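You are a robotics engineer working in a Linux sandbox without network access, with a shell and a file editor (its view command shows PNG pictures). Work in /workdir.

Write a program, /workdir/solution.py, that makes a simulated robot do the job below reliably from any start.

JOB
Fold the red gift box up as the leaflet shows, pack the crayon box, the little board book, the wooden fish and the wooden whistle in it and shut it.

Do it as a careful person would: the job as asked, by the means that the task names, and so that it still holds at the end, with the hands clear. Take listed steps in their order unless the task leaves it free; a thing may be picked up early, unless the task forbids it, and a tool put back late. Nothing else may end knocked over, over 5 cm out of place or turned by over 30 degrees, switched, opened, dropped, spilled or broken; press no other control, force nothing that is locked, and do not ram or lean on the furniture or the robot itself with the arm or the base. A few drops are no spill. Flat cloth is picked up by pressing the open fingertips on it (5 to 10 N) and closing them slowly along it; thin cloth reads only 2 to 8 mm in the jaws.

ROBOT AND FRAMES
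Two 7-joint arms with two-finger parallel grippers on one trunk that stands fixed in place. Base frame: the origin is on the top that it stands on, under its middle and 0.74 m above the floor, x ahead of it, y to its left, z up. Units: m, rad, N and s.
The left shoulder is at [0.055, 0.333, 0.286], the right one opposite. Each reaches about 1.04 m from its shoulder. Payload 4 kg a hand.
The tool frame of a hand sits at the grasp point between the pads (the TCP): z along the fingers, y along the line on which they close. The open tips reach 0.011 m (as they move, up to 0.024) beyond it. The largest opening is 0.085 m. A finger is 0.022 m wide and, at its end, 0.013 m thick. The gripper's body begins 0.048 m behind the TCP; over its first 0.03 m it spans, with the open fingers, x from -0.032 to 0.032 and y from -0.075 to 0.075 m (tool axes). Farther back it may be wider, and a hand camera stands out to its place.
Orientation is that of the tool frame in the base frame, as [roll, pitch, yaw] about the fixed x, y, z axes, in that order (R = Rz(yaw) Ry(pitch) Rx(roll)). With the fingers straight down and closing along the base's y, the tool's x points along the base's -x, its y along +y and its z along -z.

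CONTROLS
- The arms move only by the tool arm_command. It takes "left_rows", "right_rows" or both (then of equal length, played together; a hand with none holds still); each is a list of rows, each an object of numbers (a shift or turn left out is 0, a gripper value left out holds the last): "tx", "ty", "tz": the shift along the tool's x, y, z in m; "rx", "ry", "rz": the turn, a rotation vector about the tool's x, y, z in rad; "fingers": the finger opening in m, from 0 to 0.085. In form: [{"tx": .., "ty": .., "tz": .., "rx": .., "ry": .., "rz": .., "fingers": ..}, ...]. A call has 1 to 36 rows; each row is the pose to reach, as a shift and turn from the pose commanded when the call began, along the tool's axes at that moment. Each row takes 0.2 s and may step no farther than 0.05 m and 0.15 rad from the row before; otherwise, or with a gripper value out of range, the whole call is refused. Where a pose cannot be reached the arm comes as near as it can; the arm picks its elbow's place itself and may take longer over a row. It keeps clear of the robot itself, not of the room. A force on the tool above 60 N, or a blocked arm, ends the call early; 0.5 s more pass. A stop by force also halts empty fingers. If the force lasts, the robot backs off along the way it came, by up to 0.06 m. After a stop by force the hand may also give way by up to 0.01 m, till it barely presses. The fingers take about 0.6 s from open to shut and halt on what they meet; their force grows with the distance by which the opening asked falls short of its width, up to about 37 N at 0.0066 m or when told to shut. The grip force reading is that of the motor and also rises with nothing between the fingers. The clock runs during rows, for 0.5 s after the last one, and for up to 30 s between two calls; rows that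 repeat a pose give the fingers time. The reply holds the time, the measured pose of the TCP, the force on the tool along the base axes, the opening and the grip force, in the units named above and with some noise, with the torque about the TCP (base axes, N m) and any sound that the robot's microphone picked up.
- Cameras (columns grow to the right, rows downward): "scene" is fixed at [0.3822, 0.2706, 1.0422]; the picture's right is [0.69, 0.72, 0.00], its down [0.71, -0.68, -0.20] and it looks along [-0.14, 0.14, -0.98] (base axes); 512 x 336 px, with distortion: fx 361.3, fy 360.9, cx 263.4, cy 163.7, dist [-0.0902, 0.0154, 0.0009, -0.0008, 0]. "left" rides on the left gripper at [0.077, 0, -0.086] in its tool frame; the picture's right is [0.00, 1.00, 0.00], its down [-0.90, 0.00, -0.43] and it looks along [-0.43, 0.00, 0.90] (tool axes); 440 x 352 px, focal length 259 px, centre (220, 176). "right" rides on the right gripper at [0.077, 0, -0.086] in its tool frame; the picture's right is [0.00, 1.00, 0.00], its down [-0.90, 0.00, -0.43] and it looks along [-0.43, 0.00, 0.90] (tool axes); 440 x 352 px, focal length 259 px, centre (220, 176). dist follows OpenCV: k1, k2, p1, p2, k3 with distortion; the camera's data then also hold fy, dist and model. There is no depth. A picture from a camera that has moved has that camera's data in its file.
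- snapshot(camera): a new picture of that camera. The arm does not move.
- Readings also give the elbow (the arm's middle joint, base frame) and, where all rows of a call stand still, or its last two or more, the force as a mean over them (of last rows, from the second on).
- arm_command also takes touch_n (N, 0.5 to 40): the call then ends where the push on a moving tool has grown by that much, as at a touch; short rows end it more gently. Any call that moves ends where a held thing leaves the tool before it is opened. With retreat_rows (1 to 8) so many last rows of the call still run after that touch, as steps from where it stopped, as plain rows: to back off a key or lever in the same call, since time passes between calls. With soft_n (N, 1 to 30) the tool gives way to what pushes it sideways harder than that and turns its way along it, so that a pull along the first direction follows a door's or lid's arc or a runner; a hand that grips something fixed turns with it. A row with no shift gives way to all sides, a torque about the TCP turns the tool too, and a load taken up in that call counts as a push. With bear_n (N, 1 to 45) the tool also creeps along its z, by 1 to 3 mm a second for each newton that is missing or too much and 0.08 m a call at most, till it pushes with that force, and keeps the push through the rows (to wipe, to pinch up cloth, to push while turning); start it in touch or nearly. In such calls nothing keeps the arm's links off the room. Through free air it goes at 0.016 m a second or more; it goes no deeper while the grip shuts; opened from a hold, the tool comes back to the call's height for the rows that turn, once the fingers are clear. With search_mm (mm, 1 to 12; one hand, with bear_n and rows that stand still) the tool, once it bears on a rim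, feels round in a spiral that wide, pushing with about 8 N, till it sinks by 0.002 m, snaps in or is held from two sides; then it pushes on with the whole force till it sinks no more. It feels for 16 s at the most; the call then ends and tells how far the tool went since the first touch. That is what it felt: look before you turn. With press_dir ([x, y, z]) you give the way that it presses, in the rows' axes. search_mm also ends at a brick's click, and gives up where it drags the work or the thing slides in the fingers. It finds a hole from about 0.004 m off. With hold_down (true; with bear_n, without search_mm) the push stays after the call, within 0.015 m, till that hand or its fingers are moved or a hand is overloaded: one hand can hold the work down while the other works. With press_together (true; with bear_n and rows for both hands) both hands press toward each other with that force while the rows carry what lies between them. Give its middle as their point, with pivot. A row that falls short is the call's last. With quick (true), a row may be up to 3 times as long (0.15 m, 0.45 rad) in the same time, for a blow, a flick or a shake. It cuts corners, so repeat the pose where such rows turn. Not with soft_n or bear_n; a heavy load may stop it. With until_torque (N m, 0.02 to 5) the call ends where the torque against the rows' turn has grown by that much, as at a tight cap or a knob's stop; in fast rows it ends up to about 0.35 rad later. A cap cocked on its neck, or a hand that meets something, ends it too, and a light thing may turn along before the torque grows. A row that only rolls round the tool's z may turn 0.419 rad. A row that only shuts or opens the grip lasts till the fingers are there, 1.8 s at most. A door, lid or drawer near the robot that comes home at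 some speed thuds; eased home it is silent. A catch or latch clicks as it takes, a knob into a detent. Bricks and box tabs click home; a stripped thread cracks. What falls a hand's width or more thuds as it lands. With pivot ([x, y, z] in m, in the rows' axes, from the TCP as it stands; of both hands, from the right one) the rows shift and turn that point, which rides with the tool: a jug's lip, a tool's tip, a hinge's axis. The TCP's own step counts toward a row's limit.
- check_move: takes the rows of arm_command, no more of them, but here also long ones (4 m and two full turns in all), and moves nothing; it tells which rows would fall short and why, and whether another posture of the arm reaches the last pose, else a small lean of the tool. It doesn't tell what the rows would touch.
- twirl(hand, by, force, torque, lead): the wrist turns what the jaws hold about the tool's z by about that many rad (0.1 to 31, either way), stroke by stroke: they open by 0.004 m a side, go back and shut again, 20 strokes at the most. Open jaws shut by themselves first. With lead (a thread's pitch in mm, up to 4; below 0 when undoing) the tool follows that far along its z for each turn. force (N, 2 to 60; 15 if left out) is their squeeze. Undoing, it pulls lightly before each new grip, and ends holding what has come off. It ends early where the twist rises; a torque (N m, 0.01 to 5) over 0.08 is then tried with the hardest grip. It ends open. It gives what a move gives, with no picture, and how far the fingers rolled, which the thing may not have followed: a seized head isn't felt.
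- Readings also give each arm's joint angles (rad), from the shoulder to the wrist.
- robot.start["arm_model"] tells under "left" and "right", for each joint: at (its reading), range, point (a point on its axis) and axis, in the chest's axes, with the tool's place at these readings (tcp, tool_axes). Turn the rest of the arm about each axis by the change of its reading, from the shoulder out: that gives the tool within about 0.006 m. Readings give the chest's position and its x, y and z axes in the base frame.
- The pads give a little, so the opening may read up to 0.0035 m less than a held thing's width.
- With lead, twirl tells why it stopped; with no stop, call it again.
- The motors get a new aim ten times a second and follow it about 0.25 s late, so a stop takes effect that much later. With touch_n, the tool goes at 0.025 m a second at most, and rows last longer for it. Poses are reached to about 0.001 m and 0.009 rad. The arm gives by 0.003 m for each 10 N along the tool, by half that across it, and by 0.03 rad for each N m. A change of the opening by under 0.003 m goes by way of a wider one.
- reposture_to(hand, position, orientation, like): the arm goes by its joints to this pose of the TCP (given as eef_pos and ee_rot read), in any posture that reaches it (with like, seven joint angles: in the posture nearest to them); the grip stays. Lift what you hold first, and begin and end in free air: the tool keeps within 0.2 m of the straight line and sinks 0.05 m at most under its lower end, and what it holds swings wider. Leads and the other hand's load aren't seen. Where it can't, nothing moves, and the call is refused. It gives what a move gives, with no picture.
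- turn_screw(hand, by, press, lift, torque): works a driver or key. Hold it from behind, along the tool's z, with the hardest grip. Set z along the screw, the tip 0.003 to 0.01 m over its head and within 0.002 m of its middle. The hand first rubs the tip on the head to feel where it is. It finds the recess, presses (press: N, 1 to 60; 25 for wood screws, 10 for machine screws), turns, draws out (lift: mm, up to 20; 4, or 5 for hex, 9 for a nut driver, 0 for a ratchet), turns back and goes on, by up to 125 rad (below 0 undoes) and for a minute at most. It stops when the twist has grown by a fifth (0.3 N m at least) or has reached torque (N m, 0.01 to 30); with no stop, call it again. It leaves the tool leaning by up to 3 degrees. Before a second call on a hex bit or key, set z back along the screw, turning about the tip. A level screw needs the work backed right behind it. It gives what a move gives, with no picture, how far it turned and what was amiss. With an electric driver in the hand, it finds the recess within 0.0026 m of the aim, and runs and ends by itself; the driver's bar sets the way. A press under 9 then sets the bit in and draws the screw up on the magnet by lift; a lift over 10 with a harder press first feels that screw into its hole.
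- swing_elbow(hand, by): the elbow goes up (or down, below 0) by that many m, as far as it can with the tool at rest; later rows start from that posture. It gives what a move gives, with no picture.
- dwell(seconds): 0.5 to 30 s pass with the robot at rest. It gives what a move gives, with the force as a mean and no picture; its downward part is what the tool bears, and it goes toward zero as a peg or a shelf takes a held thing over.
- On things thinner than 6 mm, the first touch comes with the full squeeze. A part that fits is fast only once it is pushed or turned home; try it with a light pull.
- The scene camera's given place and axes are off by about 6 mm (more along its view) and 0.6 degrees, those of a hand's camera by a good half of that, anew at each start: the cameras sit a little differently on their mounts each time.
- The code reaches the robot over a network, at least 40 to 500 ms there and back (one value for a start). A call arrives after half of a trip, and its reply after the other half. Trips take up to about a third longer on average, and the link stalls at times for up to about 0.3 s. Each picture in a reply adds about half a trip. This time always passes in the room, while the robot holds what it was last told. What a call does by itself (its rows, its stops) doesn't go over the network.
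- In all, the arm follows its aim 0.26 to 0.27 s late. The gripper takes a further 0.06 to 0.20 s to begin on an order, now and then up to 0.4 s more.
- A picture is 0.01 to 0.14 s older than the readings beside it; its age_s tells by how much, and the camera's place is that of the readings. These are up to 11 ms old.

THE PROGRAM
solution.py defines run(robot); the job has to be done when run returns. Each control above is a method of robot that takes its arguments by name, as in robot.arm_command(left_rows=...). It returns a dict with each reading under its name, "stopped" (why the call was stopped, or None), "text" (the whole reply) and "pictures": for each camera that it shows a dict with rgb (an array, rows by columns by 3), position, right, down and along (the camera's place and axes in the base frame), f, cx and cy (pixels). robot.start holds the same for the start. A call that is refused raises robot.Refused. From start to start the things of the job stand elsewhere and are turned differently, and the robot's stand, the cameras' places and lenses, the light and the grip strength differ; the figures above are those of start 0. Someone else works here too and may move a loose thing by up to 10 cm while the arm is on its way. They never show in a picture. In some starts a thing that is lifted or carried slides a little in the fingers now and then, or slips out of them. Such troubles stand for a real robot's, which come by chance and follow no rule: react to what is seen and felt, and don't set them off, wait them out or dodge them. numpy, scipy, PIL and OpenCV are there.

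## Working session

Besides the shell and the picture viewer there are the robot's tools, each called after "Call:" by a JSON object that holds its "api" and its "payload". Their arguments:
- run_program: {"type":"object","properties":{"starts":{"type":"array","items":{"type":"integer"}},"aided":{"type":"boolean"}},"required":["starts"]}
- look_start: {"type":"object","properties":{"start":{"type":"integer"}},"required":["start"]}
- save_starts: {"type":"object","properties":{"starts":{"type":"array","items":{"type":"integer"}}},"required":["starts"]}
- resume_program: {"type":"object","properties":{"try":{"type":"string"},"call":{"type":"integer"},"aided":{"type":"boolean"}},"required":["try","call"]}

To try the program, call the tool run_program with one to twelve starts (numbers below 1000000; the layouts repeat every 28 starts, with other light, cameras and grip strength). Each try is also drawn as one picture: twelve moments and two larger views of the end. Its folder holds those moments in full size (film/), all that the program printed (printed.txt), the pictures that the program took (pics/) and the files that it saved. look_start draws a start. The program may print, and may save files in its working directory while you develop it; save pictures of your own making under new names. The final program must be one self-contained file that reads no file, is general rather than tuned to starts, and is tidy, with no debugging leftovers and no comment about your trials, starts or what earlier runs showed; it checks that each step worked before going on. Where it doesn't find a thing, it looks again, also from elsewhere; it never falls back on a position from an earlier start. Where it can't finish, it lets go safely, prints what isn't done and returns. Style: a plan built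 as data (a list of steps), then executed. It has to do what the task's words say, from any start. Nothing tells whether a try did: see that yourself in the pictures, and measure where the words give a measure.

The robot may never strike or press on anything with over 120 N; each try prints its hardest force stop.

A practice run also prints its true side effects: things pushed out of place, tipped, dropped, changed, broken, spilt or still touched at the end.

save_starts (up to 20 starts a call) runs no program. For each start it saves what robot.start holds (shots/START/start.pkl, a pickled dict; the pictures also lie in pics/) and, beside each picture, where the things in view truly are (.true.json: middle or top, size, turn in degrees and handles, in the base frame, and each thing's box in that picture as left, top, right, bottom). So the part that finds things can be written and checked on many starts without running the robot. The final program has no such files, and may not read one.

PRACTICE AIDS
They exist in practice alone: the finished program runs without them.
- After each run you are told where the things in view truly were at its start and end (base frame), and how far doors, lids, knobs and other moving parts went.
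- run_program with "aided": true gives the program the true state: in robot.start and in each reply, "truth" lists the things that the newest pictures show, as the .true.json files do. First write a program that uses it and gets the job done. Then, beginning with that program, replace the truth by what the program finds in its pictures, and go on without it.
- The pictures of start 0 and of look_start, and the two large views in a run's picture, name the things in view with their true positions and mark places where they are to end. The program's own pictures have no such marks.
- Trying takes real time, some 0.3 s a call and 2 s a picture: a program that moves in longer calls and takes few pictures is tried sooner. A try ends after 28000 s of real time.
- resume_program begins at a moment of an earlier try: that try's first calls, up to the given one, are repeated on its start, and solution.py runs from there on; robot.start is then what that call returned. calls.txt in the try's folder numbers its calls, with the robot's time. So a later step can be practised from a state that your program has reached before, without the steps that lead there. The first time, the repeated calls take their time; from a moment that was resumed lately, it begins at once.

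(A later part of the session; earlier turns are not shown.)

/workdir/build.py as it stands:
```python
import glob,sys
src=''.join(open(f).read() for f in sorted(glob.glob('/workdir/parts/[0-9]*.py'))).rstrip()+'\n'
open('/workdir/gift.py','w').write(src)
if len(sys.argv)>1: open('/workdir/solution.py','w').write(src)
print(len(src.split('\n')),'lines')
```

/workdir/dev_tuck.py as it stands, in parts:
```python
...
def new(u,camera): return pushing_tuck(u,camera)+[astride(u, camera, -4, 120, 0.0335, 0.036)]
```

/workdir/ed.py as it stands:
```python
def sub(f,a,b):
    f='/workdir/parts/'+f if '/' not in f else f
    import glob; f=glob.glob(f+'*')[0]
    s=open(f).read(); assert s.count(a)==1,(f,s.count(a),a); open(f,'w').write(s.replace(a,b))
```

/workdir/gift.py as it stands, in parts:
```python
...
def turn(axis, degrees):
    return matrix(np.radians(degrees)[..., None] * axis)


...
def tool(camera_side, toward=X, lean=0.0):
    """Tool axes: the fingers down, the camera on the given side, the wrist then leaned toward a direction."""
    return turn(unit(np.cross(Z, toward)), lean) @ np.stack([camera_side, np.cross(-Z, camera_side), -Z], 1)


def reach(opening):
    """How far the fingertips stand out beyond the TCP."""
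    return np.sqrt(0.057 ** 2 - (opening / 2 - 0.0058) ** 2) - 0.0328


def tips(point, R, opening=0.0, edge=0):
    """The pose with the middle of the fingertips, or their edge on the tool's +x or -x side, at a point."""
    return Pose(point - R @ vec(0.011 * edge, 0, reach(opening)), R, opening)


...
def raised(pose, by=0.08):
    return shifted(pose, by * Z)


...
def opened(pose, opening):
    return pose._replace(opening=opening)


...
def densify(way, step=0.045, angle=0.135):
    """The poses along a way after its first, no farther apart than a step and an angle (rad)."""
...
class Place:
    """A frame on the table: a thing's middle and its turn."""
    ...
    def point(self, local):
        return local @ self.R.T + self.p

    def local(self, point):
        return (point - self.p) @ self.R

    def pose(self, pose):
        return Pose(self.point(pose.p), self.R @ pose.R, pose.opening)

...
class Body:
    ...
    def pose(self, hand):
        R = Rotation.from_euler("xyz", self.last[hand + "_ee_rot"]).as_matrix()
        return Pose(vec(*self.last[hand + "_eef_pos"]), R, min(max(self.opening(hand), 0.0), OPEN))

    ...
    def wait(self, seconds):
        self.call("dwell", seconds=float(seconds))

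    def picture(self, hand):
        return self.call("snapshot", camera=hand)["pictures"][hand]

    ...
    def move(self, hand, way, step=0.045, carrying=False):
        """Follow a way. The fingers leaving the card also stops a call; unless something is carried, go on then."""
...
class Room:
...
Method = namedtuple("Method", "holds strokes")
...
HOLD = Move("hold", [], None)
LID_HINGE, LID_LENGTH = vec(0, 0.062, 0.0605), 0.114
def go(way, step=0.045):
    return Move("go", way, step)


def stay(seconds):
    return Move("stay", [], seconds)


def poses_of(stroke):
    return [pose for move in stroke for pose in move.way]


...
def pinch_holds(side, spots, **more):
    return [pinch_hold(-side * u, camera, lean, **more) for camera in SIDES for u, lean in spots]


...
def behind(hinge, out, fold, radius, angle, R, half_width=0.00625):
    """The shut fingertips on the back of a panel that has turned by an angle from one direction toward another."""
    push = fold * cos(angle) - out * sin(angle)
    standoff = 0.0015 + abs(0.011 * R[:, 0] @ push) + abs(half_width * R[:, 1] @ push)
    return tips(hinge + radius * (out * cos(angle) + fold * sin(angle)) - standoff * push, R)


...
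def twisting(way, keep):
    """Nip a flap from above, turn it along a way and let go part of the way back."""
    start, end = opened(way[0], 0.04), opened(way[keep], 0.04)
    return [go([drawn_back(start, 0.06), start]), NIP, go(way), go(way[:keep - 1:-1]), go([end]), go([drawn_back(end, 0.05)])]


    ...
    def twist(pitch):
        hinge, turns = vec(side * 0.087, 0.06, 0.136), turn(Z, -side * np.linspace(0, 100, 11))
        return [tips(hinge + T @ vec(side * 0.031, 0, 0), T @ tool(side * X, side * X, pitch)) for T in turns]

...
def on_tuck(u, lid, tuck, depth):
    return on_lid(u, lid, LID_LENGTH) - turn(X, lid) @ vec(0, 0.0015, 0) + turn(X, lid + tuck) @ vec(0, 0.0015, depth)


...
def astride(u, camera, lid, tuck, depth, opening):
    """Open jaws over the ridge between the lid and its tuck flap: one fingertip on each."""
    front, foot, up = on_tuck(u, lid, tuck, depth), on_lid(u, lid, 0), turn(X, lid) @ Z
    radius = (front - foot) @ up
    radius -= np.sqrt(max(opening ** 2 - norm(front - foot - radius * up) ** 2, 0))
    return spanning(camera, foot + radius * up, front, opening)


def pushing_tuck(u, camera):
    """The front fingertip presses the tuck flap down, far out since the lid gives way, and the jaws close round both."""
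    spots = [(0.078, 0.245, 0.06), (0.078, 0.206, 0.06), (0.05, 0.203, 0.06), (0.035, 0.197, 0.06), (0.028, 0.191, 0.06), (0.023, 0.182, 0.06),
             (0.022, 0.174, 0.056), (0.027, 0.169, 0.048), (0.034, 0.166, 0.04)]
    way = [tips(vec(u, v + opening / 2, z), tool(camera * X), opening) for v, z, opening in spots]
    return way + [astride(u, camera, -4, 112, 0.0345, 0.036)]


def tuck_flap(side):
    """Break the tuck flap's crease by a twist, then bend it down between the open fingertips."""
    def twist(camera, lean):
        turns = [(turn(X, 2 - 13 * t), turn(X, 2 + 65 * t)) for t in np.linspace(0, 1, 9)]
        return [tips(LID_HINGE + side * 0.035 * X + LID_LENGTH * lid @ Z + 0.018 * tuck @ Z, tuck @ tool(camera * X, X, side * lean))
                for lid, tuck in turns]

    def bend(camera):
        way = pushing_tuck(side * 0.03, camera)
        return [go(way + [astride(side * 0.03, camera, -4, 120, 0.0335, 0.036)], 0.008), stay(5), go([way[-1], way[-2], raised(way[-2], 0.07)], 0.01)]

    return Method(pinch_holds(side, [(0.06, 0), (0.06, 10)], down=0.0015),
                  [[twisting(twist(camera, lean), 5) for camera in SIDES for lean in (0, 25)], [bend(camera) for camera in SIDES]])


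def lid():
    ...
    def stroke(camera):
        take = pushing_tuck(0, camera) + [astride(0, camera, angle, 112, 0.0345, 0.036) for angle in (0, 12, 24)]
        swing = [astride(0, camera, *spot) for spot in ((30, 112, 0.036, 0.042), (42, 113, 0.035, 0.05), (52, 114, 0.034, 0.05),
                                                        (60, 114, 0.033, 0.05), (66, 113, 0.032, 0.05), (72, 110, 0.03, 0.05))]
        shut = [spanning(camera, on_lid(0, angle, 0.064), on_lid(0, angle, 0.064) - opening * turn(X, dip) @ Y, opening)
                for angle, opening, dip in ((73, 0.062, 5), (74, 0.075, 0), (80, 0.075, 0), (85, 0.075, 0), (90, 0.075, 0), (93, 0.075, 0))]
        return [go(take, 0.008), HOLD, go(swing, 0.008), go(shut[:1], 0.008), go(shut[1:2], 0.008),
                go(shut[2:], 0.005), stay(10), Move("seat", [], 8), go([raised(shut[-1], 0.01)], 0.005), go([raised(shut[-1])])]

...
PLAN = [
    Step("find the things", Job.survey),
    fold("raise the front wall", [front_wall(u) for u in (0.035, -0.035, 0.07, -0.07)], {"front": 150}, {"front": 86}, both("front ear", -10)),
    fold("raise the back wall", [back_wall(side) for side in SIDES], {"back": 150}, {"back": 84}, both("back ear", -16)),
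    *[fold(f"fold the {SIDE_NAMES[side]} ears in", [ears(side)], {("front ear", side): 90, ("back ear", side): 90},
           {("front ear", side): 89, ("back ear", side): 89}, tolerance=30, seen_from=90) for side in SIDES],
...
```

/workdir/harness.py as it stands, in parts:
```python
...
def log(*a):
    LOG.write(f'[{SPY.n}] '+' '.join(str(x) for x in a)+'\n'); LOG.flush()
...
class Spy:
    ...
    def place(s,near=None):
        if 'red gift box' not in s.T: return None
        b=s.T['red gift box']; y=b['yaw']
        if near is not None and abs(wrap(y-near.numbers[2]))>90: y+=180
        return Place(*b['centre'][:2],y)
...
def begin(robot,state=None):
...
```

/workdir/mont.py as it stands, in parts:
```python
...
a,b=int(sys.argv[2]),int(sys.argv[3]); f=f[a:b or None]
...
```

Call:
{"api": "resume_program", "payload": {"try": "067_start73", "call": 567, "aided": true}}

```text
start 73: the program ran to its end; ended at 1747 s after 23 calls; force stops 0; side effects: gift box front is still touched; gift box lid is still touched; picture: runs/074_start73/film.png
truly, at the start (base frame, m): red gift box middle [0.25, 0.256, 0.002], turned 121.0 degrees; crayon box middle [0.337, 0.764, 0.009], turned -121.0 degrees; red gift box inside top [0.246, 0.254, 0.003], turned 121.0 degrees; little board book middle [0.231, 0.801, 0.009], turned 173.0 degrees; wooden fish middle [0.186, 0.618, 0.009], turned 161.0 degrees; wooden whistle middle [0.281, 0.525, 0.009], turned 70.0 degrees; red gift box left inner wall middle [0.349, 0.09, 0.002], turned to 0.0 degrees (shut 90.0, open 0.0); red gift box left wall top middle [0.332, 0.118, 0.002], turned to 0.0 degrees (shut 90.0, open 0.0); red gift box left outer wall middle [0.315, 0.146, 0.002], turned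 to -0.0 degrees (shut 90.0, open 0.0); red gift box left front ear middle [0.387, 0.196, 0.002], turned to -0.0 degrees (shut 90.0, open 0.0); red gift box left back ear middle [0.237, 0.107, 0.002], turned to 0.0 degrees (shut 90.0, open 0.0); red gift box left lid wing middle [0.154, 0.072, 0.002], turned to 0.0 degrees (shut 90.0, open 0.0); red gift box front wall middle [0.325, 0.301, 0.002], turned to 0.0 degrees (shut 90.0, open 0.0); red gift box back wall middle [0.173, 0.21, 0.002], turned to -0.0 degrees (shut 90.0, open 0.0); red gift box lid middle [0.099, 0.166, 0.002], turned to -0.0 degrees (shut 90.0, open 0.0); red gift box tuck flap middle [0.027, 0.123, 0.002], turned to -0.0 degrees (shut 90.0, open 0.0)
truly, at the end (base frame, m): red gift box middle [0.331, 0.105, 0.004], turned -164.0 degrees; crayon box middle [0.381, 0.115, 0.014], turned -74.0 degrees; red gift box inside top [0.332, 0.101, 0.005], turned -164.0 degrees; little board book middle [0.336, 0.078, 0.015], turned -164.0 degrees; wooden fish middle [0.286, 0.07, 0.015], turned -76.0 degrees; wooden whistle middle [0.294, 0.123, 0.013], turned 16.0 degrees; red gift box lid middle [0.343, 0.063, 0.121], turned to 8.7 degrees (shut 90.0, open 0.0); red gift box front wall middle [0.316, 0.162, 0.031], turned to 91.3 degrees (shut 90.0, open 0.0); red gift box right wall top middle [0.239, 0.081, 0.063], turned to 79.7 degrees (shut 90.0, open 0.0); red gift box right inner wall middle [0.243, 0.081, 0.035], turned to 99.5 degrees (shut 90.0, open 0.0); red gift box tuck flap middle [0.334, 0.094, 0.193], turned to 38.6 degrees (shut 90.0, open 0.0); red gift box right outer wall middle [0.236, 0.079, 0.033], turned to 89.6 degrees (shut 90.0, open 0.0); red gift box left lid wing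 middle [0.42, 0.107, 0.118], turned to 93.9 degrees (shut 90.0, open 0.0); red gift box right back ear middle [0.248, 0.049, 0.033], turned to 89.5 degrees (shut 90.0, open 0.0); red gift box right lid wing middle [0.257, 0.061, 0.118], turned to 98.4 degrees (shut 90.0, open 0.0); red gift box back wall middle [0.347, 0.05, 0.036], turned to 91.3 degrees (shut 90.0, open 0.0)
truly, parts that move: red gift box left inner wall turns from 90 (shut) to 0 (open) degrees: 0 at the start, 0 to 0 on the way, 0 at the end; red gift box left wall top turns from 90 (shut) to 0 (open) degrees: 0 at the start, 0 to 0 on the way, 0 at the end; red gift box left outer wall turns from 90 (shut) to 0 (open) degrees: -0 at the start, -0 to -0 on the way, -0 at the end; red gift box left front ear turns from 90 (shut) to 0 (open) degrees: -0 at the start, -0 to 89.5 on the way, 89.5 at the end; red gift box left back ear turns from 90 (shut) to 0 (open) degrees: 0 at the start, 0 to 0 on the way, 0 at the end; red gift box left lid wing turns from 90 (shut) to 0 (open) degrees: 0 at the start, 0 to 93.9 on the way, 93.9 at the end; red gift box front wall turns from 90 (shut) to 0 (open) degrees: 0 at the start, 0 to 91.3 on the way, 91.3 at the end; red gift box back wall turns from 90 (shut) to 0 (open) degrees: -0 at the start, -0 to 91.3 on the way, 91.3 at the end
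```

```bash
cd /workdir; cat runs/074_start73/trace.txt; ls runs/074_start73/ runs/074_start73/film; grep -n "" runs/067_start73/trace.txt | awk -F'[][]' '$2>=556 && $2<=580' | cut -c1-200
```

```text
[535] l -32 107 206 o60.1 F(-1 0 0) Fo(0 1 8) liw=98 lwt=81 low=90 lfe=90 lbe=90 llw=94 fw=89 bw=84 tf=36 rfe=90 row=90 rwt=80 rbe=90 rlw=98 riw=100  2.1 -0.7 0.2
[536] l -30 102 206 o60.1 F(0 0 0) Fo(-2 1 8)   2.1 -0.7 0.2
[537] l -30 97 205 o60.1 F(0 -1 1) Fo(-1 2 10) l=2  2.1 -0.7 0.2
[538] l -29 92 205 o60.1 F(1 0 0) Fo(-1 2 9) l=4  2.1 -0.7 0.2
[539] l -30 85 204 o60.1 F(0 0 0) Fo(-1 2 9) bw=86  2.1 -0.7 0.2
[540] l -30 79 202 o60.1 F(1 0 1) Fo(-1 2 7)   2.1 -0.7 0.2
[541] l -30 75 201 o60.1 F(-1 0 0) Fo(-2 1 7) l=6 tf=38  2.1 -0.7 0.2
[542] l -29 69 199 o60.1 F(0 0 0) Fo(-1 2 8) bw=89  2.1 -0.7 0.2
[543] l -32 66 198 o60.1 F(0 1 2) Fo(-1 1 8)   2.1 -0.7 0.2
[544] l -29 60 194 o60.1 F(0 0 2) Fo(0 2 8) l=8 tf=41  2.1 -0.7 0.2
[545] l -30 59 190 o60.1 F(2 0 2) Fo(-1 1 6) bw=91 tf=43  2.1 -0.7 0.2
[546] l -30 56 187 o60.1 F(0 0 2) Fo(-1 2 6) l=10 tf=46  2.4 0.3 0.2
[547] l -30 54 186 o60.9 F(1 1 9) Fo(-1 0 5)   2.4 0.3 0.2
[548] l -30 52 180 o58.1 F(1 -1 8) Fo(-1 2 9) l=5 tf=64  2.4 0.3 0.2
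[549] l -31 50 176 o58.5 F(1 -2 8) Fo(-2 1 8) tf=71  2.4 0.3 0.2
[550] l -30 52 171 o52.1 F(1 -2 6) Fo(-2 1 7) l=-2 tf=73  2.4 0.3 0.2
[551] l -30 54 168 o44.5 F(-1 -2 6) Fo(-1 1 7) l=1 tf=57  2.1 -0.7 0.2
[552] l -30 54 165 o41.4 F(0 0 7) Fo(-1 0 7) l=-2 tf=59  2.1 -0.7 0.2
[553] l -31 54 163 o41.7 F(1 -1 7) Fo(-1 1 8) l=-4  2.1 -0.7 0.2
[554] l -31 56 162 o41.7 F(1 0 10) Fo(-1 1 7) tf=54  2.4 0.3 0.2
[555] l -30 58 162 o42.2 F(-1 3 16) Fo(-1 1 7) l=-6 tf=51  2.4 0.3 0.2
[556] l -31 60 162 o42.2 F(2 4 23) Fo(-2 1 7) tf=49  2.4 0.3 0.2
[557] l -30 57 150 o35.8 F(1 2 -2) Fo(0 0 6) fw=91 l=9 tf=39  1.7 1.5 -0.8
runs/074_start73/:
calls.txt
film
film.png
log.txt
printed.txt
solution.py
trace.txt

runs/074_start73/film:
00_1714s.png
01_1714s.png
02_1714s.png
03_1714s.png
04_1714s.png
05_1714s.png
06_1747s.png
07_1747s.png
08_1747s.png
09_1747s.png
10_1747s.png
11_1747s.png
410:[556] r 68 -59 82 o34.0 F(0 0 0) Fo(0 0 0)   0.1 -0.2 0.2
411:[557] r 61 -58 38 o34.0 F(1 0 0) Fo(0 0 0)   0.1 -0.2 0.2
412:[558] r 60 -59 37 o2.8 F(1 -1 1) Fo(1 2 -1)   0.1 -0.2 0.2
413:[559] r 60 -59 37 o2.8 F(1 1 5) Fo(0 1 1)   0.1 -0.2 0.2
414:[560] l -61 56 249 o40.0 F(1 -1 0) Fo(1 1 7)   0.1 -0.2 0.2
415:[561] l -35 57 193 o40.3 F(0 -1 1) Fo(0 1 7)   0.4 0.8 0.2
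416:[562] l -34 56 191 o3.4 F(0 0 1) Fo(0 1 6) l=-1  0.4 0.8 0.2
417:[563] l -36 68 180 o3.4 F(3 -2 0) Fo(-2 2 7) tf=75  0.8 -1.4 0.2
418:[564] l -36 63 187 o2.7 F(0 0 1) Fo(-1 1 6) l=2 tf=46  1.1 -0.4 0.2
419:[565] l -35 62 189 o40.1 F(1 -1 -2) Fo(0 2 7) tf=36  0.1 -0.2 0.2
420:[566] l -57 30 221 o40.1 F(-1 0 0) Fo(-1 1 6) bw=84  0.1 -0.2 0.2
421:[567] l -30 87 246 o36.1 F(1 1 1) Fo(-1 1 6)   0.1 -0.2 0.2
422:[568] l -31 53 156 o36.9 F(-1 0 7) Fo(0 0 4) l=10 tf=110  -0.8 0.1 0.2
423:[569] l -31 53 155 o36.9 F(-1 -1 6) Fo(1 0 5) tf=112  -0.8 0.1 0.2
424:[570] l -30 65 246 o36.1 F(0 0 -1) Fo(-1 2 6) l=2 tf=65  -0.8 0.1 0.2
425:[571] l -164 -78 318 o36.1 F(-1 0 1) Fo(0 0 6)   -0.8 0.1 0.2
426:[572] r 61 -59 36 o2.6 F(1 -1 3) Fo(1 0 0)   -0.8 0.1 0.2
427:[573] r 60 -58 35 o34.3 F(0 0 0) Fo(0 0 0)   -0.8 0.1 0.2
428:[574] r 80 -58 144 o34.3 F(0 0 0) Fo(0 1 0)   -0.8 0.1 0.2
429:[576] r 52 347 317 o34.3 F(1 -1 0) Fo(0 0 0)   -0.8 0.1 0.2
430:[577] l -68 -1 297 o36.1 F(1 1 0) Fo(0 0 0)   -0.8 0.1 0.2
431:[579] l 68 -0 298 o36.1 F(0 0 0) Fo(-1 0 0)   -0.8 0.1 0.2
```

View /workdir/runs/074_start73/film.png

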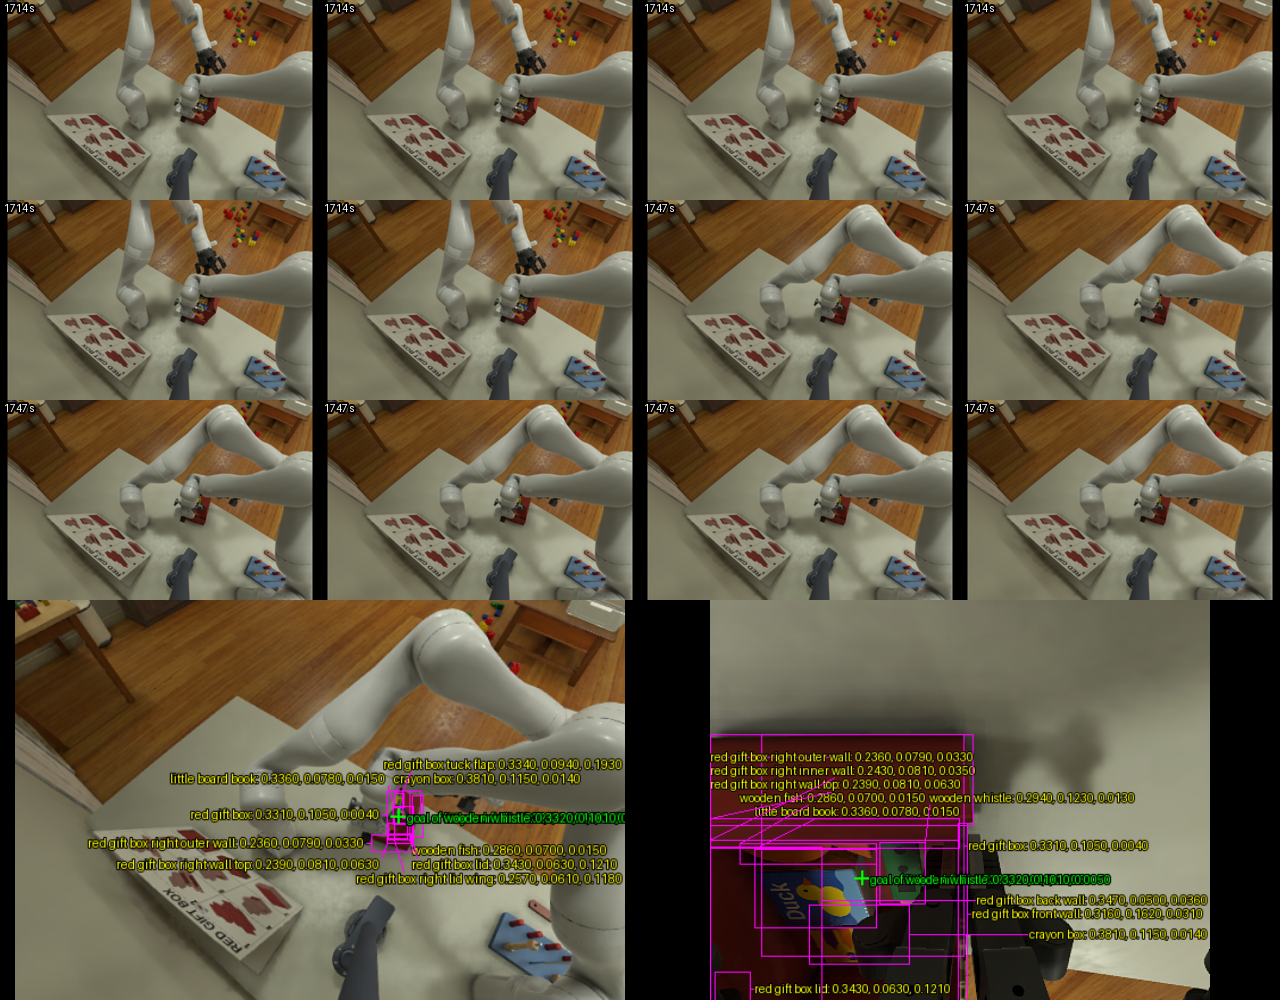

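```bash
cd /workdir; cat mont.py; cat > solution.py <<'E'
import sys; sys.path.insert(0,'/workdir')
from dev_tuck import *
def run(robot):
    job,spy=begin(robot,'067_start73/state_12.pkl'); e=job.eyes; b=job.body
    e.place=Place(0.3298,0.1031,-164.84); b.aim['left']=opened(b.pose('left'),0.036)
    camera=int(np.sign((e.place.R.T@b.pose('left').R)[0,0])); way=e.place.way(new(-0.03,camera))
    b.move('left',way[:2])
    for k,p in enumerate(densify(way[1:],0.007)[:17]):
        b.move('left',[p])
        if k>=8:
            b.picture('left'); T=spy.T
            log(k,[ (n[:4],np.round(1000*e.place.local(vec(*T[n]['centre'])),1).tolist(),T[n].get('now')) for n in ('lid','tuck flap','back wall')])
E
```

```text
import sys,glob
from PIL import Image
f=sorted(glob.glob(f'/workdir/runs/{sys.argv[1]}/pics/*.png'),key=lambda n:int(n.split('/')[-1].split('_')[0]))
a,b=int(sys.argv[2]),int(sys.argv[3]); f=f[a:b or None]
print([n.split('/')[-1] for n in f])
W=Image.new('RGB',(440*4,352*((len(f)+3)//4)))
for k,n in enumerate(f): W.paste(Image.open(n),(440*(k%4),352*(k//4)))
W.save('/workdir/v/a.png')
```

Call:
{"api": "resume_program", "payload": {"try": "067_start73", "call": 567, "aided": true}}

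```text
start 73: the program ran to its end; ended at 1742 s after 27 calls; force stops 0; side effects: gift box front is still touched; gift box flap is still touched; picture: runs/075_start73/film.png
truly, at the start (base frame, m): red gift box middle [0.25, 0.256, 0.002], turned 121.0 degrees; crayon box middle [0.337, 0.764, 0.009], turned -121.0 degrees; red gift box inside top [0.246, 0.254, 0.003], turned 121.0 degrees; little board book middle [0.231, 0.801, 0.009], turned 173.0 degrees; wooden fish middle [0.186, 0.618, 0.009], turned 161.0 degrees; wooden whistle middle [0.281, 0.525, 0.009], turned 70.0 degrees; red gift box left inner wall middle [0.349, 0.09, 0.002], turned to 0.0 degrees (shut 90.0, open 0.0); red gift box left wall top middle [0.332, 0.118, 0.002], turned to 0.0 degrees (shut 90.0, open 0.0); red gift box left outer wall middle [0.315, 0.146, 0.002], turned to -0.0 degrees (shut 90.0, open 0.0); red gift box left front ear middle [0.387, 0.196, 0.002], turned to -0.0 degrees (shut 90.0, open 0.0); red gift box left back ear middle [0.237, 0.107, 0.002], turned to 0.0 degrees (shut 90.0, open 0.0); red gift box left lid wing middle [0.154, 0.072, 0.002], turned to 0.0 degrees (shut 90.0, open 0.0); red gift box front wall middle [0.325, 0.301, 0.002], turned to 0.0 degrees (shut 90.0, open 0.0); red gift box back wall middle [0.173, 0.21, 0.002], turned to -0.0 degrees (shut 90.0, open 0.0); red gift box lid middle [0.099, 0.166, 0.002], turned to -0.0 degrees (shut 90.0, open 0.0); red gift box tuck flap middle [0.027, 0.123, 0.002], turned to -0.0 degrees (shut 90.0, open 0.0)
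truly, at the end (base frame, m): red gift box middle [0.332, 0.103, 0.002], turned -165.0 degrees; crayon box middle [0.381, 0.114, 0.012], turned -74.0 degrees; red gift box inside top [0.333, 0.1, 0.003], turned -165.0 degrees; little board book middle [0.336, 0.077, 0.012], turned -165.0 degrees; wooden fish middle [0.286, 0.069, 0.012], turned -77.0 degrees; wooden whistle middle [0.295, 0.121, 0.012], turned 16.0 degrees; red gift box tuck flap middle [0.343, 0.061, 0.185], turned to 69.7 degrees (shut 90.0, open 0.0); red gift box front wall middle [0.316, 0.161, 0.031], turned to 89.3 degrees (shut 90.0, open 0.0); red gift box right wall top middle [0.24, 0.079, 0.061], turned to 80.0 degrees (shut 90.0, open 0.0); red gift box right inner wall middle [0.244, 0.08, 0.033], turned to 99.2 degrees (shut 90.0, open 0.0); red gift box right outer wall middle [0.237, 0.078, 0.031], turned to 89.6 degrees (shut 90.0, open 0.0); red gift box lid middle [0.349, 0.041, 0.118], turned to -0.5 degrees (shut 90.0, open 0.0); red gift box right lid wing middle [0.262, 0.04, 0.12], turned to 98.5 degrees (shut 90.0, open 0.0); red gift box back wall middle [0.348, 0.045, 0.031], turned to 87.5 degrees (shut 90.0, open 0.0); red gift box left front ear middle [0.415, 0.16, 0.03], turned to 89.5 degrees (shut 90.0, open 0.0); red gift box left inner wall middle [0.42, 0.127, 0.033], turned to 98.3 degrees (shut 90.0, open 0.0)
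truly, parts that move: red gift box left inner wall turns from 90 (shut) to 0 (open) degrees: 0 at the start, 0 to 98.3 on the way, 98.3 at the end; red gift box left wall top turns from 90 (shut) to 0 (open) degrees: 0 at the start, 0 to 80.9 on the way, 80.9 at the end; red gift box left outer wall turns from 90 (shut) to 0 (open) degrees: -0 at the start, -0 to -0 on the way, -0 at the end; red gift box left front ear turns from 90 (shut) to 0 (open) degrees: -0 at the start, -0 to 89.5 on the way, 89.5 at the end; red gift box left back ear turns from 90 (shut) to 0 (open) degrees: 0 at the start, 0 to 0 on the way, 0 at the end; red gift box left lid wing turns from 90 (shut) to 0 (open) degrees: 0 at the start, 0 to 93.9 on the way, 93.9 at the end; red gift box front wall turns from 90 (shut) to 0 (open) degrees: 0 at the start, 0 to 89.3 on the way, 89.3 at the end; red gift box back wall turns from 90 (shut) to 0 (open) degrees: -0 at the start, -0 to 91.2 on the way, 87.5 at the end
```

```bash
cd /workdir; cat runs/075_start73/log.txt; tail -12 runs/075_start73/trace.txt; python mont.py 075_start73 -8 0
```

```text
[545] 8 [('lid', [-1.8, 51.4, 117.0], 8.1), ('tuck', [-2.1, 23.5, 191.0], 42.8), ('back', [-1.7, 59.6, 31.0], 89.8)]
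[547] 9 [('lid', [-2.4, 49.4, 117.0], 8.5), ('tuck', [-2.2, 19.4, 189.0], 43.7), ('back', [-1.9, 58.6, 31.0], 90.6)]
[549] 10 [('lid', [-1.9, 47.2, 117.0], 9.7), ('tuck', [-2.6, 14.3, 187.0], 46.6), ('back', [-1.9, 58.6, 31.0], 91.2)]
[551] 11 [('lid', [-1.9, 47.2, 117.0], 9.4), ('tuck', [-2.6, 14.3, 187.0], 48.1), ('back', [-1.9, 58.6, 31.0], 91.2)]
[553] 12 [('lid', [-1.8, 51.4, 118.0], 5.4), ('tuck', [-2.0, 20.3, 183.0], 64.1), ('back', [-1.9, 58.6, 31.0], 91.2)]
[555] 13 [('lid', [-2.5, 52.6, 118.0], 4.5), ('tuck', [-1.7, 21.3, 181.0], 69.9), ('back', [-1.9, 58.6, 31.0], 91.2)]
[557] 14 [('lid', [-2.2, 57.7, 118.0], -0.8), ('tuck', [-2.0, 31.7, 178.0], 83.5), ('back', [-1.9, 58.6, 31.0], 91.1)]
[559] 15 [('lid', [-2.0, 65.9, 118.0], -1.8), ('tuck', [-1.7, 44.1, 180.0], 83.6), ('back', [-2.4, 60.8, 31.0], 87.7)]
[561] 16 [('lid', [-2.3, 65.0, 118.0], -0.5), ('tuck', [-1.7, 44.1, 185.0], 70.0), ('back', [-2.4, 60.8, 31.0], 87.5)]
[541] l -30 76 201 o60.1 F(0 0 0) Fo(-1 0 6) bw=88 l=6  2.1 -0.7 0.2
[542] l -30 69 199 o60.1 F(1 0 2) Fo(-1 1 8) tf=39  2.1 -0.7 0.2
[543] l -31 66 197 o60.1 F(1 1 2) Fo(-1 1 7) tf=41  2.1 -0.7 0.2
[544] l -29 61 194 o60.1 F(0 0 1) Fo(-1 1 8) bw=90 l=8 tf=43  2.1 -0.7 0.2
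[546] l -30 58 191 o60.1 F(1 0 2) Fo(-1 1 7)   2.1 -0.7 0.2
[548] l -30 56 187 o60.1 F(0 0 3) Fo(-1 1 8) l=10 tf=47  2.1 -0.7 0.2
[550] l -30 54 186 o60.8 F(0 1 9) Fo(-1 2 8)   2.1 -0.7 0.2
[552] l -30 52 181 o58.3 F(0 -1 8) Fo(-2 1 7) l=6 tf=64  2.1 -0.7 0.2
[554] l -30 50 178 o58.9 F(1 -2 8) Fo(-1 0 7) tf=69  2.1 -0.7 0.2
[556] l -30 51 172 o51.7 F(-2 -2 6) Fo(-1 2 7) l=-1 tf=84  2.1 -0.7 0.2
[558] l -31 54 169 o42.9 F(0 0 5) Fo(-1 0 7) bw=88  2.1 -0.7 0.2
[560] l -31 55 166 o40.8 F(1 0 5) Fo(-2 0 8) tf=70  2.1 -0.7 0.2
['638_left.png', '640_left.png', '642_left.png', '644_left.png', '646_left.png', '648_left.png', '650_left.png', '652_left.png']
```

View /workdir/v/a.png

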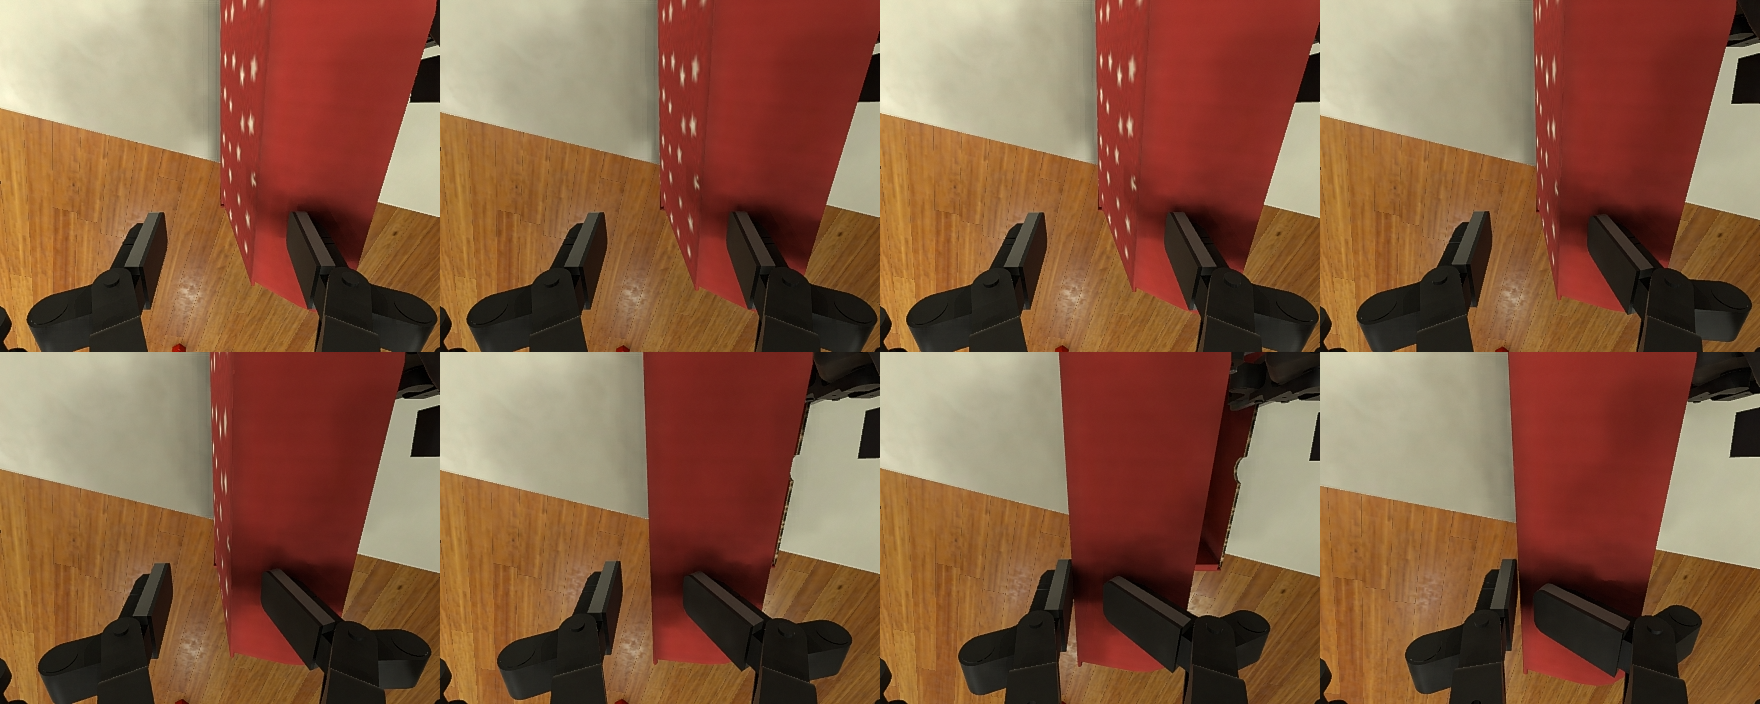

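```bash
cd /workdir
grep -n "def pushing_tuck" -A6 parts_066/7_strokes.py; grep -n "def tuck_flap" -A32 parts_066/7_strokes.py | grep -n "bend\|take" ; cat ed.py
```

```text
207:def pushing_tuck(u, camera, angles):
208-    return [tips(on_tuck(u, -6, tuck, 0.034) + 0.018 * Y, tool(camera * X), 0.036) for tuck in angles]
209-
210-
211-def tuck_flap(side):
212-    """Break the tuck flap's crease by a twist, then bend it down between the open fingertips."""
213-    def twist(camera, lean):
2:212-    """Break the tuck flap's crease by a twist, then bend it down between the open fingertips."""
8:218-    def bend(camera):
14:224-                  [[twisting(twist(camera, lean), 5) for camera in SIDES for lean in (0, 25)], [bend(camera) for camera in SIDES]])
20:230-        take = pushing_tuck(0, camera, (60, 80, 95))
21:231-        take += [astride(0, camera, angle, 112, 0.0345, 0.036) for angle in (-4, 0, 12, 24)]
26:236-        return [go([raised(take[0], 0.04)] + take, 0.008), HOLD, go(swing, 0.008), go(shut[:1], 0.008), go(shut[1:2], 0.008),
def sub(f,a,b):
    f='/workdir/parts/'+f if '/' not in f else f
    import glob; f=glob.glob(f+'*')[0]
    s=open(f).read(); assert s.count(a)==1,(f,s.count(a),a); open(f,'w').write(s.replace(a,b))
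```

```bash
cd /workdir; sed -n 218,224p parts_066/7_strokes.py; python - <<'E'
import re
from ed import sub
s=open('parts/7_strokes.py').read()
a=s.index('def pushing_tuck'); b=s.index('def tuck_flap')
s=s[:a]+s[b:]
a=s.index('    def bend(camera):'); b=s.index('    return Method(pinch_holds(side, [(0.06, 0), (0.06, 10)], down=0.0015),\n                  [[twisting(twist(camera, lean), 5)')
s=s[:a]+'''    def bend(camera):
        way = [behind(LID_HINGE + side * 0.03 * X + LID_LENGTH * turn(X, lid) @ Z, Z, -Y, 0.032, lid + tuck,
                      tool(camera * X, Y, max(lid + tuck - 90, 0)))
               for lid, tuck in ((-12, 25), (-6, 30), (2, 42), (8, 52), (10, 62), (9, 75), (5, 90), (1, 105), (-2, 122))]
        return [go([raised(way[0], 0.04)] + way, 0.008), stay(5), go([way[-2], raised(way[-2], 0.02), raised(way[-2], 0.07)], 0.01)]

'''+s[b:]
s=s.replace('''"""Break the tuck flap's crease by a twist, then bend it down between the open fingertips."""''','''"""Break the tuck flap's crease by a twist, then press the flap down with the shut fingertips, following the lid as it gives."""''')
s=s.replace('''        take = pushing_tuck(0, camera) + [astride(0, camera, angle, 112, 0.0345, 0.036) for angle in (0, 12, 24)]
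''','''        take = [tips(on_tuck(0, -6, tuck, 0.034) + 0.018 * Y, tool(camera * X), 0.036) for tuck in (60, 80, 95)]
        take += [astride(0, camera, angle, 112, 0.0345, 0.036) for angle in (-4, 0, 12, 24)]
''').replace("return [go(take, 0.008), HOLD,","return [go([raised(take[0], 0.04)] + take, 0.008), HOLD,")
open('parts/7_strokes.py','w').write(s)
E
python build.py; python - <<'E'
from gift import *
np.set_printoptions(precision=1,suppress=True)
st=PLAN[13].methods[1].strokes[1][0]
for p in poses_of(st): print(1000*(p.p+p.R[:,2]*reach(0)), np.degrees(np.arccos(-p.R[2,2])).round())
E
cat > dev_tuck.py <<'E'
import sys; sys.path.insert(0,'/workdir')
from harness import *
def bend_only(robot,fine=True,dv=0.0):
    job,spy=begin(robot,'067_start73/state_12.pkl'); e=job.eyes; b=job.body
    P=Place(0.3298,0.1031,-164.84); e.place=Place(*P.point(dv*Y)[:2],-164.84); b.aim['left']=opened(b.pose('left'),0.036)
    camera=int(np.sign((e.place.R.T@b.pose('left').R)[0,0]))
    st=[s for m in PLAN[13].methods for s in m.strokes[1] if s[0].way[0].p[0]<0 and s[0].way[0].R[0,0]*camera>0][0]
    way=e.place.way(st[0].way)
    b.move('left',way[:2])
    if fine:
        for p in densify(way[1:],0.009): b.move('left',[p])
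    else: b.move('left',way[2:],0.008)
    b.wait(5); b.move('left',e.place.way(st[2].way),0.01); b.wait(2)
    return job
E
cat > solution.py <<'E'
import sys; sys.path.insert(0,'/workdir')
from dev_tuck import *
def run(robot):
    bend_only(robot,fine=True)
E
```

```text
    def bend(camera):
        way = pushing_tuck(side * 0.03, camera, (20, 40, 60, 80, 95))
        deep = [astride(side * 0.03, camera, -4, tuck, depth, 0.036) for tuck, depth in ((112, 0.0345), (120, 0.0335))]
        return [go([raised(way[0], 0.04)] + way + deep, 0.008), stay(5), go([way[3], way[2], raised(way[2], 0.05)], 0.01)]

    return Method(pinch_holds(side, [(0.06, 0), (0.06, 10)], down=0.0015),
                  [[twisting(twist(camera, lean), 5) for camera in SIDES for lean in (0, 25)], [bend(camera) for camera in SIDES]])
1919 lines
[-30.   85.9 244.9] 0.0
[-30.   85.9 204.9] 0.0
[-30.   67.5 206. ] 0.0
[-30.   40.1 201.6] 0.0
[-30.   20.7 193.4] 0.0
[-30.   12.8 185.9] 0.0
[-30.   12.6 178.6] 0.0
[-30.   20.  173.9] 5.0
[-30.   27.9 170.3] 16.0
[-30.   34.8 164.4] 30.0
[-30.   27.9 170.3] 16.0
[-30.   27.9 190.3] 16.0
[-30.   27.9 240.3] 16.0
```

Call:
{"api": "resume_program", "payload": {"try": "067_start73", "call": 567, "aided": true}}

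```text
start 73: the program ran to its end; ended at 1750 s after 23 calls; force stops 0; side effects: gift box front is still touched; picture: runs/076_start73/film.png
truly, at the start (base frame, m): red gift box middle [0.25, 0.256, 0.002], turned 121.0 degrees; crayon box middle [0.337, 0.764, 0.009], turned -121.0 degrees; red gift box inside top [0.246, 0.254, 0.003], turned 121.0 degrees; little board book middle [0.231, 0.801, 0.009], turned 173.0 degrees; wooden fish middle [0.186, 0.618, 0.009], turned 161.0 degrees; wooden whistle middle [0.281, 0.525, 0.009], turned 70.0 degrees; red gift box left inner wall middle [0.349, 0.09, 0.002], turned to 0.0 degrees (shut 90.0, open 0.0); red gift box left wall top middle [0.332, 0.118, 0.002], turned to 0.0 degrees (shut 90.0, open 0.0); red gift box left outer wall middle [0.315, 0.146, 0.002], turned to -0.0 degrees (shut 90.0, open 0.0); red gift box left front ear middle [0.387, 0.196, 0.002], turned to -0.0 degrees (shut 90.0, open 0.0); red gift box left back ear middle [0.237, 0.107, 0.002], turned to 0.0 degrees (shut 90.0, open 0.0); red gift box left lid wing middle [0.154, 0.072, 0.002], turned to 0.0 degrees (shut 90.0, open 0.0); red gift box front wall middle [0.325, 0.301, 0.002], turned to 0.0 degrees (shut 90.0, open 0.0); red gift box back wall middle [0.173, 0.21, 0.002], turned to -0.0 degrees (shut 90.0, open 0.0); red gift box lid middle [0.099, 0.166, 0.002], turned to -0.0 degrees (shut 90.0, open 0.0); red gift box tuck flap middle [0.027, 0.123, 0.002], turned to -0.0 degrees (shut 90.0, open 0.0)
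truly, at the end (base frame, m): red gift box middle [0.331, 0.103, 0.002], turned -165.0 degrees; crayon box middle [0.381, 0.113, 0.012], turned -75.0 degrees; red gift box inside top [0.332, 0.099, 0.003], turned -165.0 degrees; little board book middle [0.335, 0.076, 0.012], turned -165.0 degrees; wooden fish middle [0.286, 0.068, 0.012], turned -77.0 degrees; wooden whistle middle [0.294, 0.121, 0.012], turned 15.0 degrees; red gift box front wall middle [0.316, 0.16, 0.031], turned to 89.3 degrees (shut 90.0, open 0.0); red gift box right wall top middle [0.239, 0.078, 0.061], turned to 79.9 degrees (shut 90.0, open 0.0); red gift box right inner wall middle [0.243, 0.079, 0.033], turned to 99.3 degrees (shut 90.0, open 0.0); red gift box right outer wall middle [0.236, 0.077, 0.031], turned to 89.6 degrees (shut 90.0, open 0.0); red gift box tuck flap middle [0.339, 0.076, 0.184], turned to 67.8 degrees (shut 90.0, open 0.0); red gift box right back ear middle [0.248, 0.047, 0.029], turned to 89.5 degrees (shut 90.0, open 0.0); red gift box right lid wing middle [0.259, 0.049, 0.118], turned to 98.4 degrees (shut 90.0, open 0.0); red gift box back wall middle [0.346, 0.046, 0.031], turned to 91.0 degrees (shut 90.0, open 0.0); red gift box lid middle [0.346, 0.049, 0.118], turned to 1.5 degrees (shut 90.0, open 0.0); red gift box left lid wing middle [0.423, 0.092, 0.118], turned to 93.9 degrees (shut 90.0, open 0.0)
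truly, parts that move: red gift box left inner wall turns from 90 (shut) to 0 (open) degrees: 0 at the start, 0 to 0 on the way, 0 at the end; red gift box left wall top turns from 90 (shut) to 0 (open) degrees: 0 at the start, 0 to 0 on the way, 0 at the end; red gift box left outer wall turns from 90 (shut) to 0 (open) degrees: -0 at the start, -0 to -0 on the way, -0 at the end; red gift box left front ear turns from 90 (shut) to 0 (open) degrees: -0 at the start, -0 to 89.5 on the way, 89.5 at the end; red gift box left back ear turns from 90 (shut) to 0 (open) degrees: 0 at the start, 0 to 0 on the way, 0 at the end; red gift box left lid wing turns from 90 (shut) to 0 (open) degrees: 0 at the start, 0 to 93.9 on the way, 93.9 at the end; red gift box front wall turns from 90 (shut) to 0 (open) degrees: 0 at the start, 0 to 89.3 on the way, 89.3 at the end; red gift box back wall turns from 90 (shut) to 0 (open) degrees: -0 at the start, -0 to 91.3 on the way, 91 at the end
```

```bash
cd /workdir; cat $(ls -d runs/*|tail -1)/trace.txt
```

```text
[535] l -31 85 205 o0.1 F(0 0 0) Fo(0 1 8) liw=98 lwt=81 low=90 lfe=90 lbe=90 llw=94 fw=89 bw=84 tf=36 rfe=90 row=90 rwt=80 rbe=90 rlw=98 riw=100  2.1 -0.7 0.2
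[536] l -31 80 206 o0.1 F(0 0 0) Fo(-1 2 9)   2.1 -0.7 0.2
[537] l -29 74 205 o0.1 F(-1 0 0) Fo(-1 2 7)   2.1 -0.7 0.2
[538] l -30 68 206 o0.1 F(1 0 0) Fo(-1 2 11)   2.1 -0.7 0.2
[539] l -30 61 205 o0.1 F(1 1 1) Fo(-1 1 9) l=4  2.1 -0.7 0.2
[540] l -30 54 203 o0.1 F(1 0 0) Fo(-1 2 9) bw=86  2.1 -0.7 0.2
[541] l -30 46 202 o0.1 F(-1 0 -1) Fo(-2 1 8)   2.1 -0.7 0.2
[542] l -29 40 202 o0.1 F(-1 0 0) Fo(-2 2 7) bw=88 l=6  2.1 -0.7 0.2
[543] l -31 35 198 o0.1 F(0 1 2) Fo(-1 1 8) tf=40  2.1 -0.7 0.2
[544] l -31 26 196 o0.1 F(0 1 1) Fo(0 2 9) bw=90 l=8  2.4 0.3 0.2
[545] l -29 21 193 o0.1 F(1 1 1) Fo(-1 2 8) tf=44  2.4 0.3 0.2
[546] l -30 18 191 o0.1 F(2 2 3) Fo(-1 2 6) l=10  2.4 0.3 0.2
[547] l -30 16 190 o0.1 F(3 3 8) Fo(-2 -1 7)   2.4 0.3 0.2
[548] l -31 16 188 o0.1 F(4 3 17) Fo(-2 -2 7) tf=50  2.4 0.3 0.2
[549] l -30 20 184 o0.1 F(3 4 14) Fo(-2 -3 5) l=7 tf=62  2.4 0.3 0.2
[550] l -31 22 180 o0.1 F(1 2 11) Fo(0 -2 5) l=5 tf=72  2.4 0.3 0.2
[551] l -31 24 178 o0.1 F(2 0 12) Fo(-1 -1 7) tf=80  2.4 0.3 0.2
[552] l -31 27 177 o0.1 F(2 -2 11) Fo(0 1 6) l=3 tf=88  2.4 0.3 0.2
[553] l -31 31 173 o0.1 F(3 -2 12) Fo(-1 1 7) l=1 tf=108  2.4 0.3 0.2
[554] l -31 35 173 o0.1 F(1 -1 16) Fo(0 0 6) tf=116  2.1 -0.7 0.2
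[555] l -31 35 173 o0.1 F(1 -2 17) Fo(-1 2 6)   2.1 -0.7 0.2
[556] l -31 27 241 o0.1 F(0 0 0) Fo(-1 1 7) tf=68  1.1 -0.4 0.2
[557] l -31 27 241 o0.1 F(0 1 0) Fo(0 2 8)   1.1 -0.4 0.2
```

```bash
cd /workdir; python - <<'E'
from ed import sub
sub('7','(2, 42), (8, 52), (10, 62), (9, 75), (5, 90), (1, 105), (-2, 122)','(1, 42), (5, 52), (6, 62), (5, 75), (3, 90), (0, 105), (-2, 122)')
E
python build.py; cat > solution.py <<'E'
import sys; sys.path.insert(0,'/workdir')
from dev_tuck import *
def run(robot):
    bend_only(robot,fine=True,dv=0.003)
E
```

```text
1919 lines
```

Call:
{"api": "resume_program", "payload": {"try": "067_start73", "call": 567, "aided": true}}

```text
start 73: the program ran to its end; ended at 1746 s after 19 calls; force stops 0; side effects: gift box front is still touched; picture: runs/077_start73/film.png
truly, at the start (base frame, m): red gift box middle [0.25, 0.256, 0.002], turned 121.0 degrees; crayon box middle [0.337, 0.764, 0.009], turned -121.0 degrees; red gift box inside top [0.246, 0.254, 0.003], turned 121.0 degrees; little board book middle [0.231, 0.801, 0.009], turned 173.0 degrees; wooden fish middle [0.186, 0.618, 0.009], turned 161.0 degrees; wooden whistle middle [0.281, 0.525, 0.009], turned 70.0 degrees; red gift box left inner wall middle [0.349, 0.09, 0.002], turned to 0.0 degrees (shut 90.0, open 0.0); red gift box left wall top middle [0.332, 0.118, 0.002], turned to 0.0 degrees (shut 90.0, open 0.0); red gift box left outer wall middle [0.315, 0.146, 0.002], turned to -0.0 degrees (shut 90.0, open 0.0); red gift box left front ear middle [0.387, 0.196, 0.002], turned to -0.0 degrees (shut 90.0, open 0.0); red gift box left back ear middle [0.237, 0.107, 0.002], turned to 0.0 degrees (shut 90.0, open 0.0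); red gift box left lid wing middle [0.154, 0.072, 0.002], turned to 0.0 degrees (shut 90.0, open 0.0); red gift box front wall middle [0.325, 0.301, 0.002], turned to 0.0 degrees (shut 90.0, open 0.0); red gift box back wall middle [0.173, 0.21, 0.002], turned to -0.0 degrees (shut 90.0, open 0.0); red gift box lid middle [0.099, 0.166, 0.002], turned to -0.0 degrees (shut 90.0, open 0.0); red gift box tuck flap middle [0.027, 0.123, 0.002], turned to -0.0 degrees (shut 90.0, open 0.0)
truly, at the end (base frame, m): red gift box middle [0.332, 0.103, 0.002], turned -165.0 degrees; crayon box middle [0.381, 0.114, 0.012], turned -74.0 degrees; red gift box inside top [0.333, 0.1, 0.003], turned -165.0 degrees; little board book middle [0.336, 0.077, 0.012], turned -165.0 degrees; wooden fish middle [0.286, 0.069, 0.012], turned -77.0 degrees; wooden whistle middle [0.295, 0.121, 0.012], turned 16.0 degrees; red gift box front wall middle [0.316, 0.161, 0.031], turned to 89.2 degrees (shut 90.0, open 0.0); red gift box right wall top middle [0.24, 0.079, 0.061], turned to 79.7 degrees (shut 90.0, open 0.0); red gift box right inner wall middle [0.244, 0.08, 0.033], turned to 99.5 degrees (shut 90.0, open 0.0); red gift box right outer wall middle [0.237, 0.078, 0.031], turned to 89.6 degrees (shut 90.0, open 0.0); red gift box tuck flap middle [0.341, 0.071, 0.187], turned to 60.4 degrees (shut 90.0, open 0.0); red gift box right back ear middle [0.249, 0.047, 0.03], turned to 89.5 degrees (shut 90.0, open 0.0); red gift box right lid wing middle [0.26, 0.046, 0.119], turned to 98.4 degrees (shut 90.0, open 0.0); red gift box back wall middle [0.347, 0.046, 0.031], turned to 89.8 degrees (shut 90.0, open 0.0); red gift box lid middle [0.347, 0.048, 0.118], turned to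 1.5 degrees (shut 90.0, open 0.0); red gift box left lid wing middle [0.424, 0.091, 0.119], turned to 93.9 degrees (shut 90.0, open 0.0)
truly, parts that move: red gift box left inner wall turns from 90 (shut) to 0 (open) degrees: 0 at the start, 0 to 0 on the way, 0 at the end; red gift box left wall top turns from 90 (shut) to 0 (open) degrees: 0 at the start, 0 to 0 on the way, 0 at the end; red gift box left outer wall turns from 90 (shut) to 0 (open) degrees: -0 at the start, -0 to -0 on the way, -0 at the end; red gift box left front ear turns from 90 (shut) to 0 (open) degrees: -0 at the start, -0 to 89.5 on the way, 89.5 at the end; red gift box left back ear turns from 90 (shut) to 0 (open) degrees: 0 at the start, 0 to 0 on the way, 0 at the end; red gift box left lid wing turns from 90 (shut) to 0 (open) degrees: 0 at the start, 0 to 93.9 on the way, 93.9 at the end; red gift box front wall turns from 90 (shut) to 0 (open) degrees: 0 at the start, 0 to 89.3 on the way, 89.2 at the end; red gift box back wall turns from 90 (shut) to 0 (open) degrees: -0 at the start, -0 to 90.7 on the way, 89.8 at the end
```

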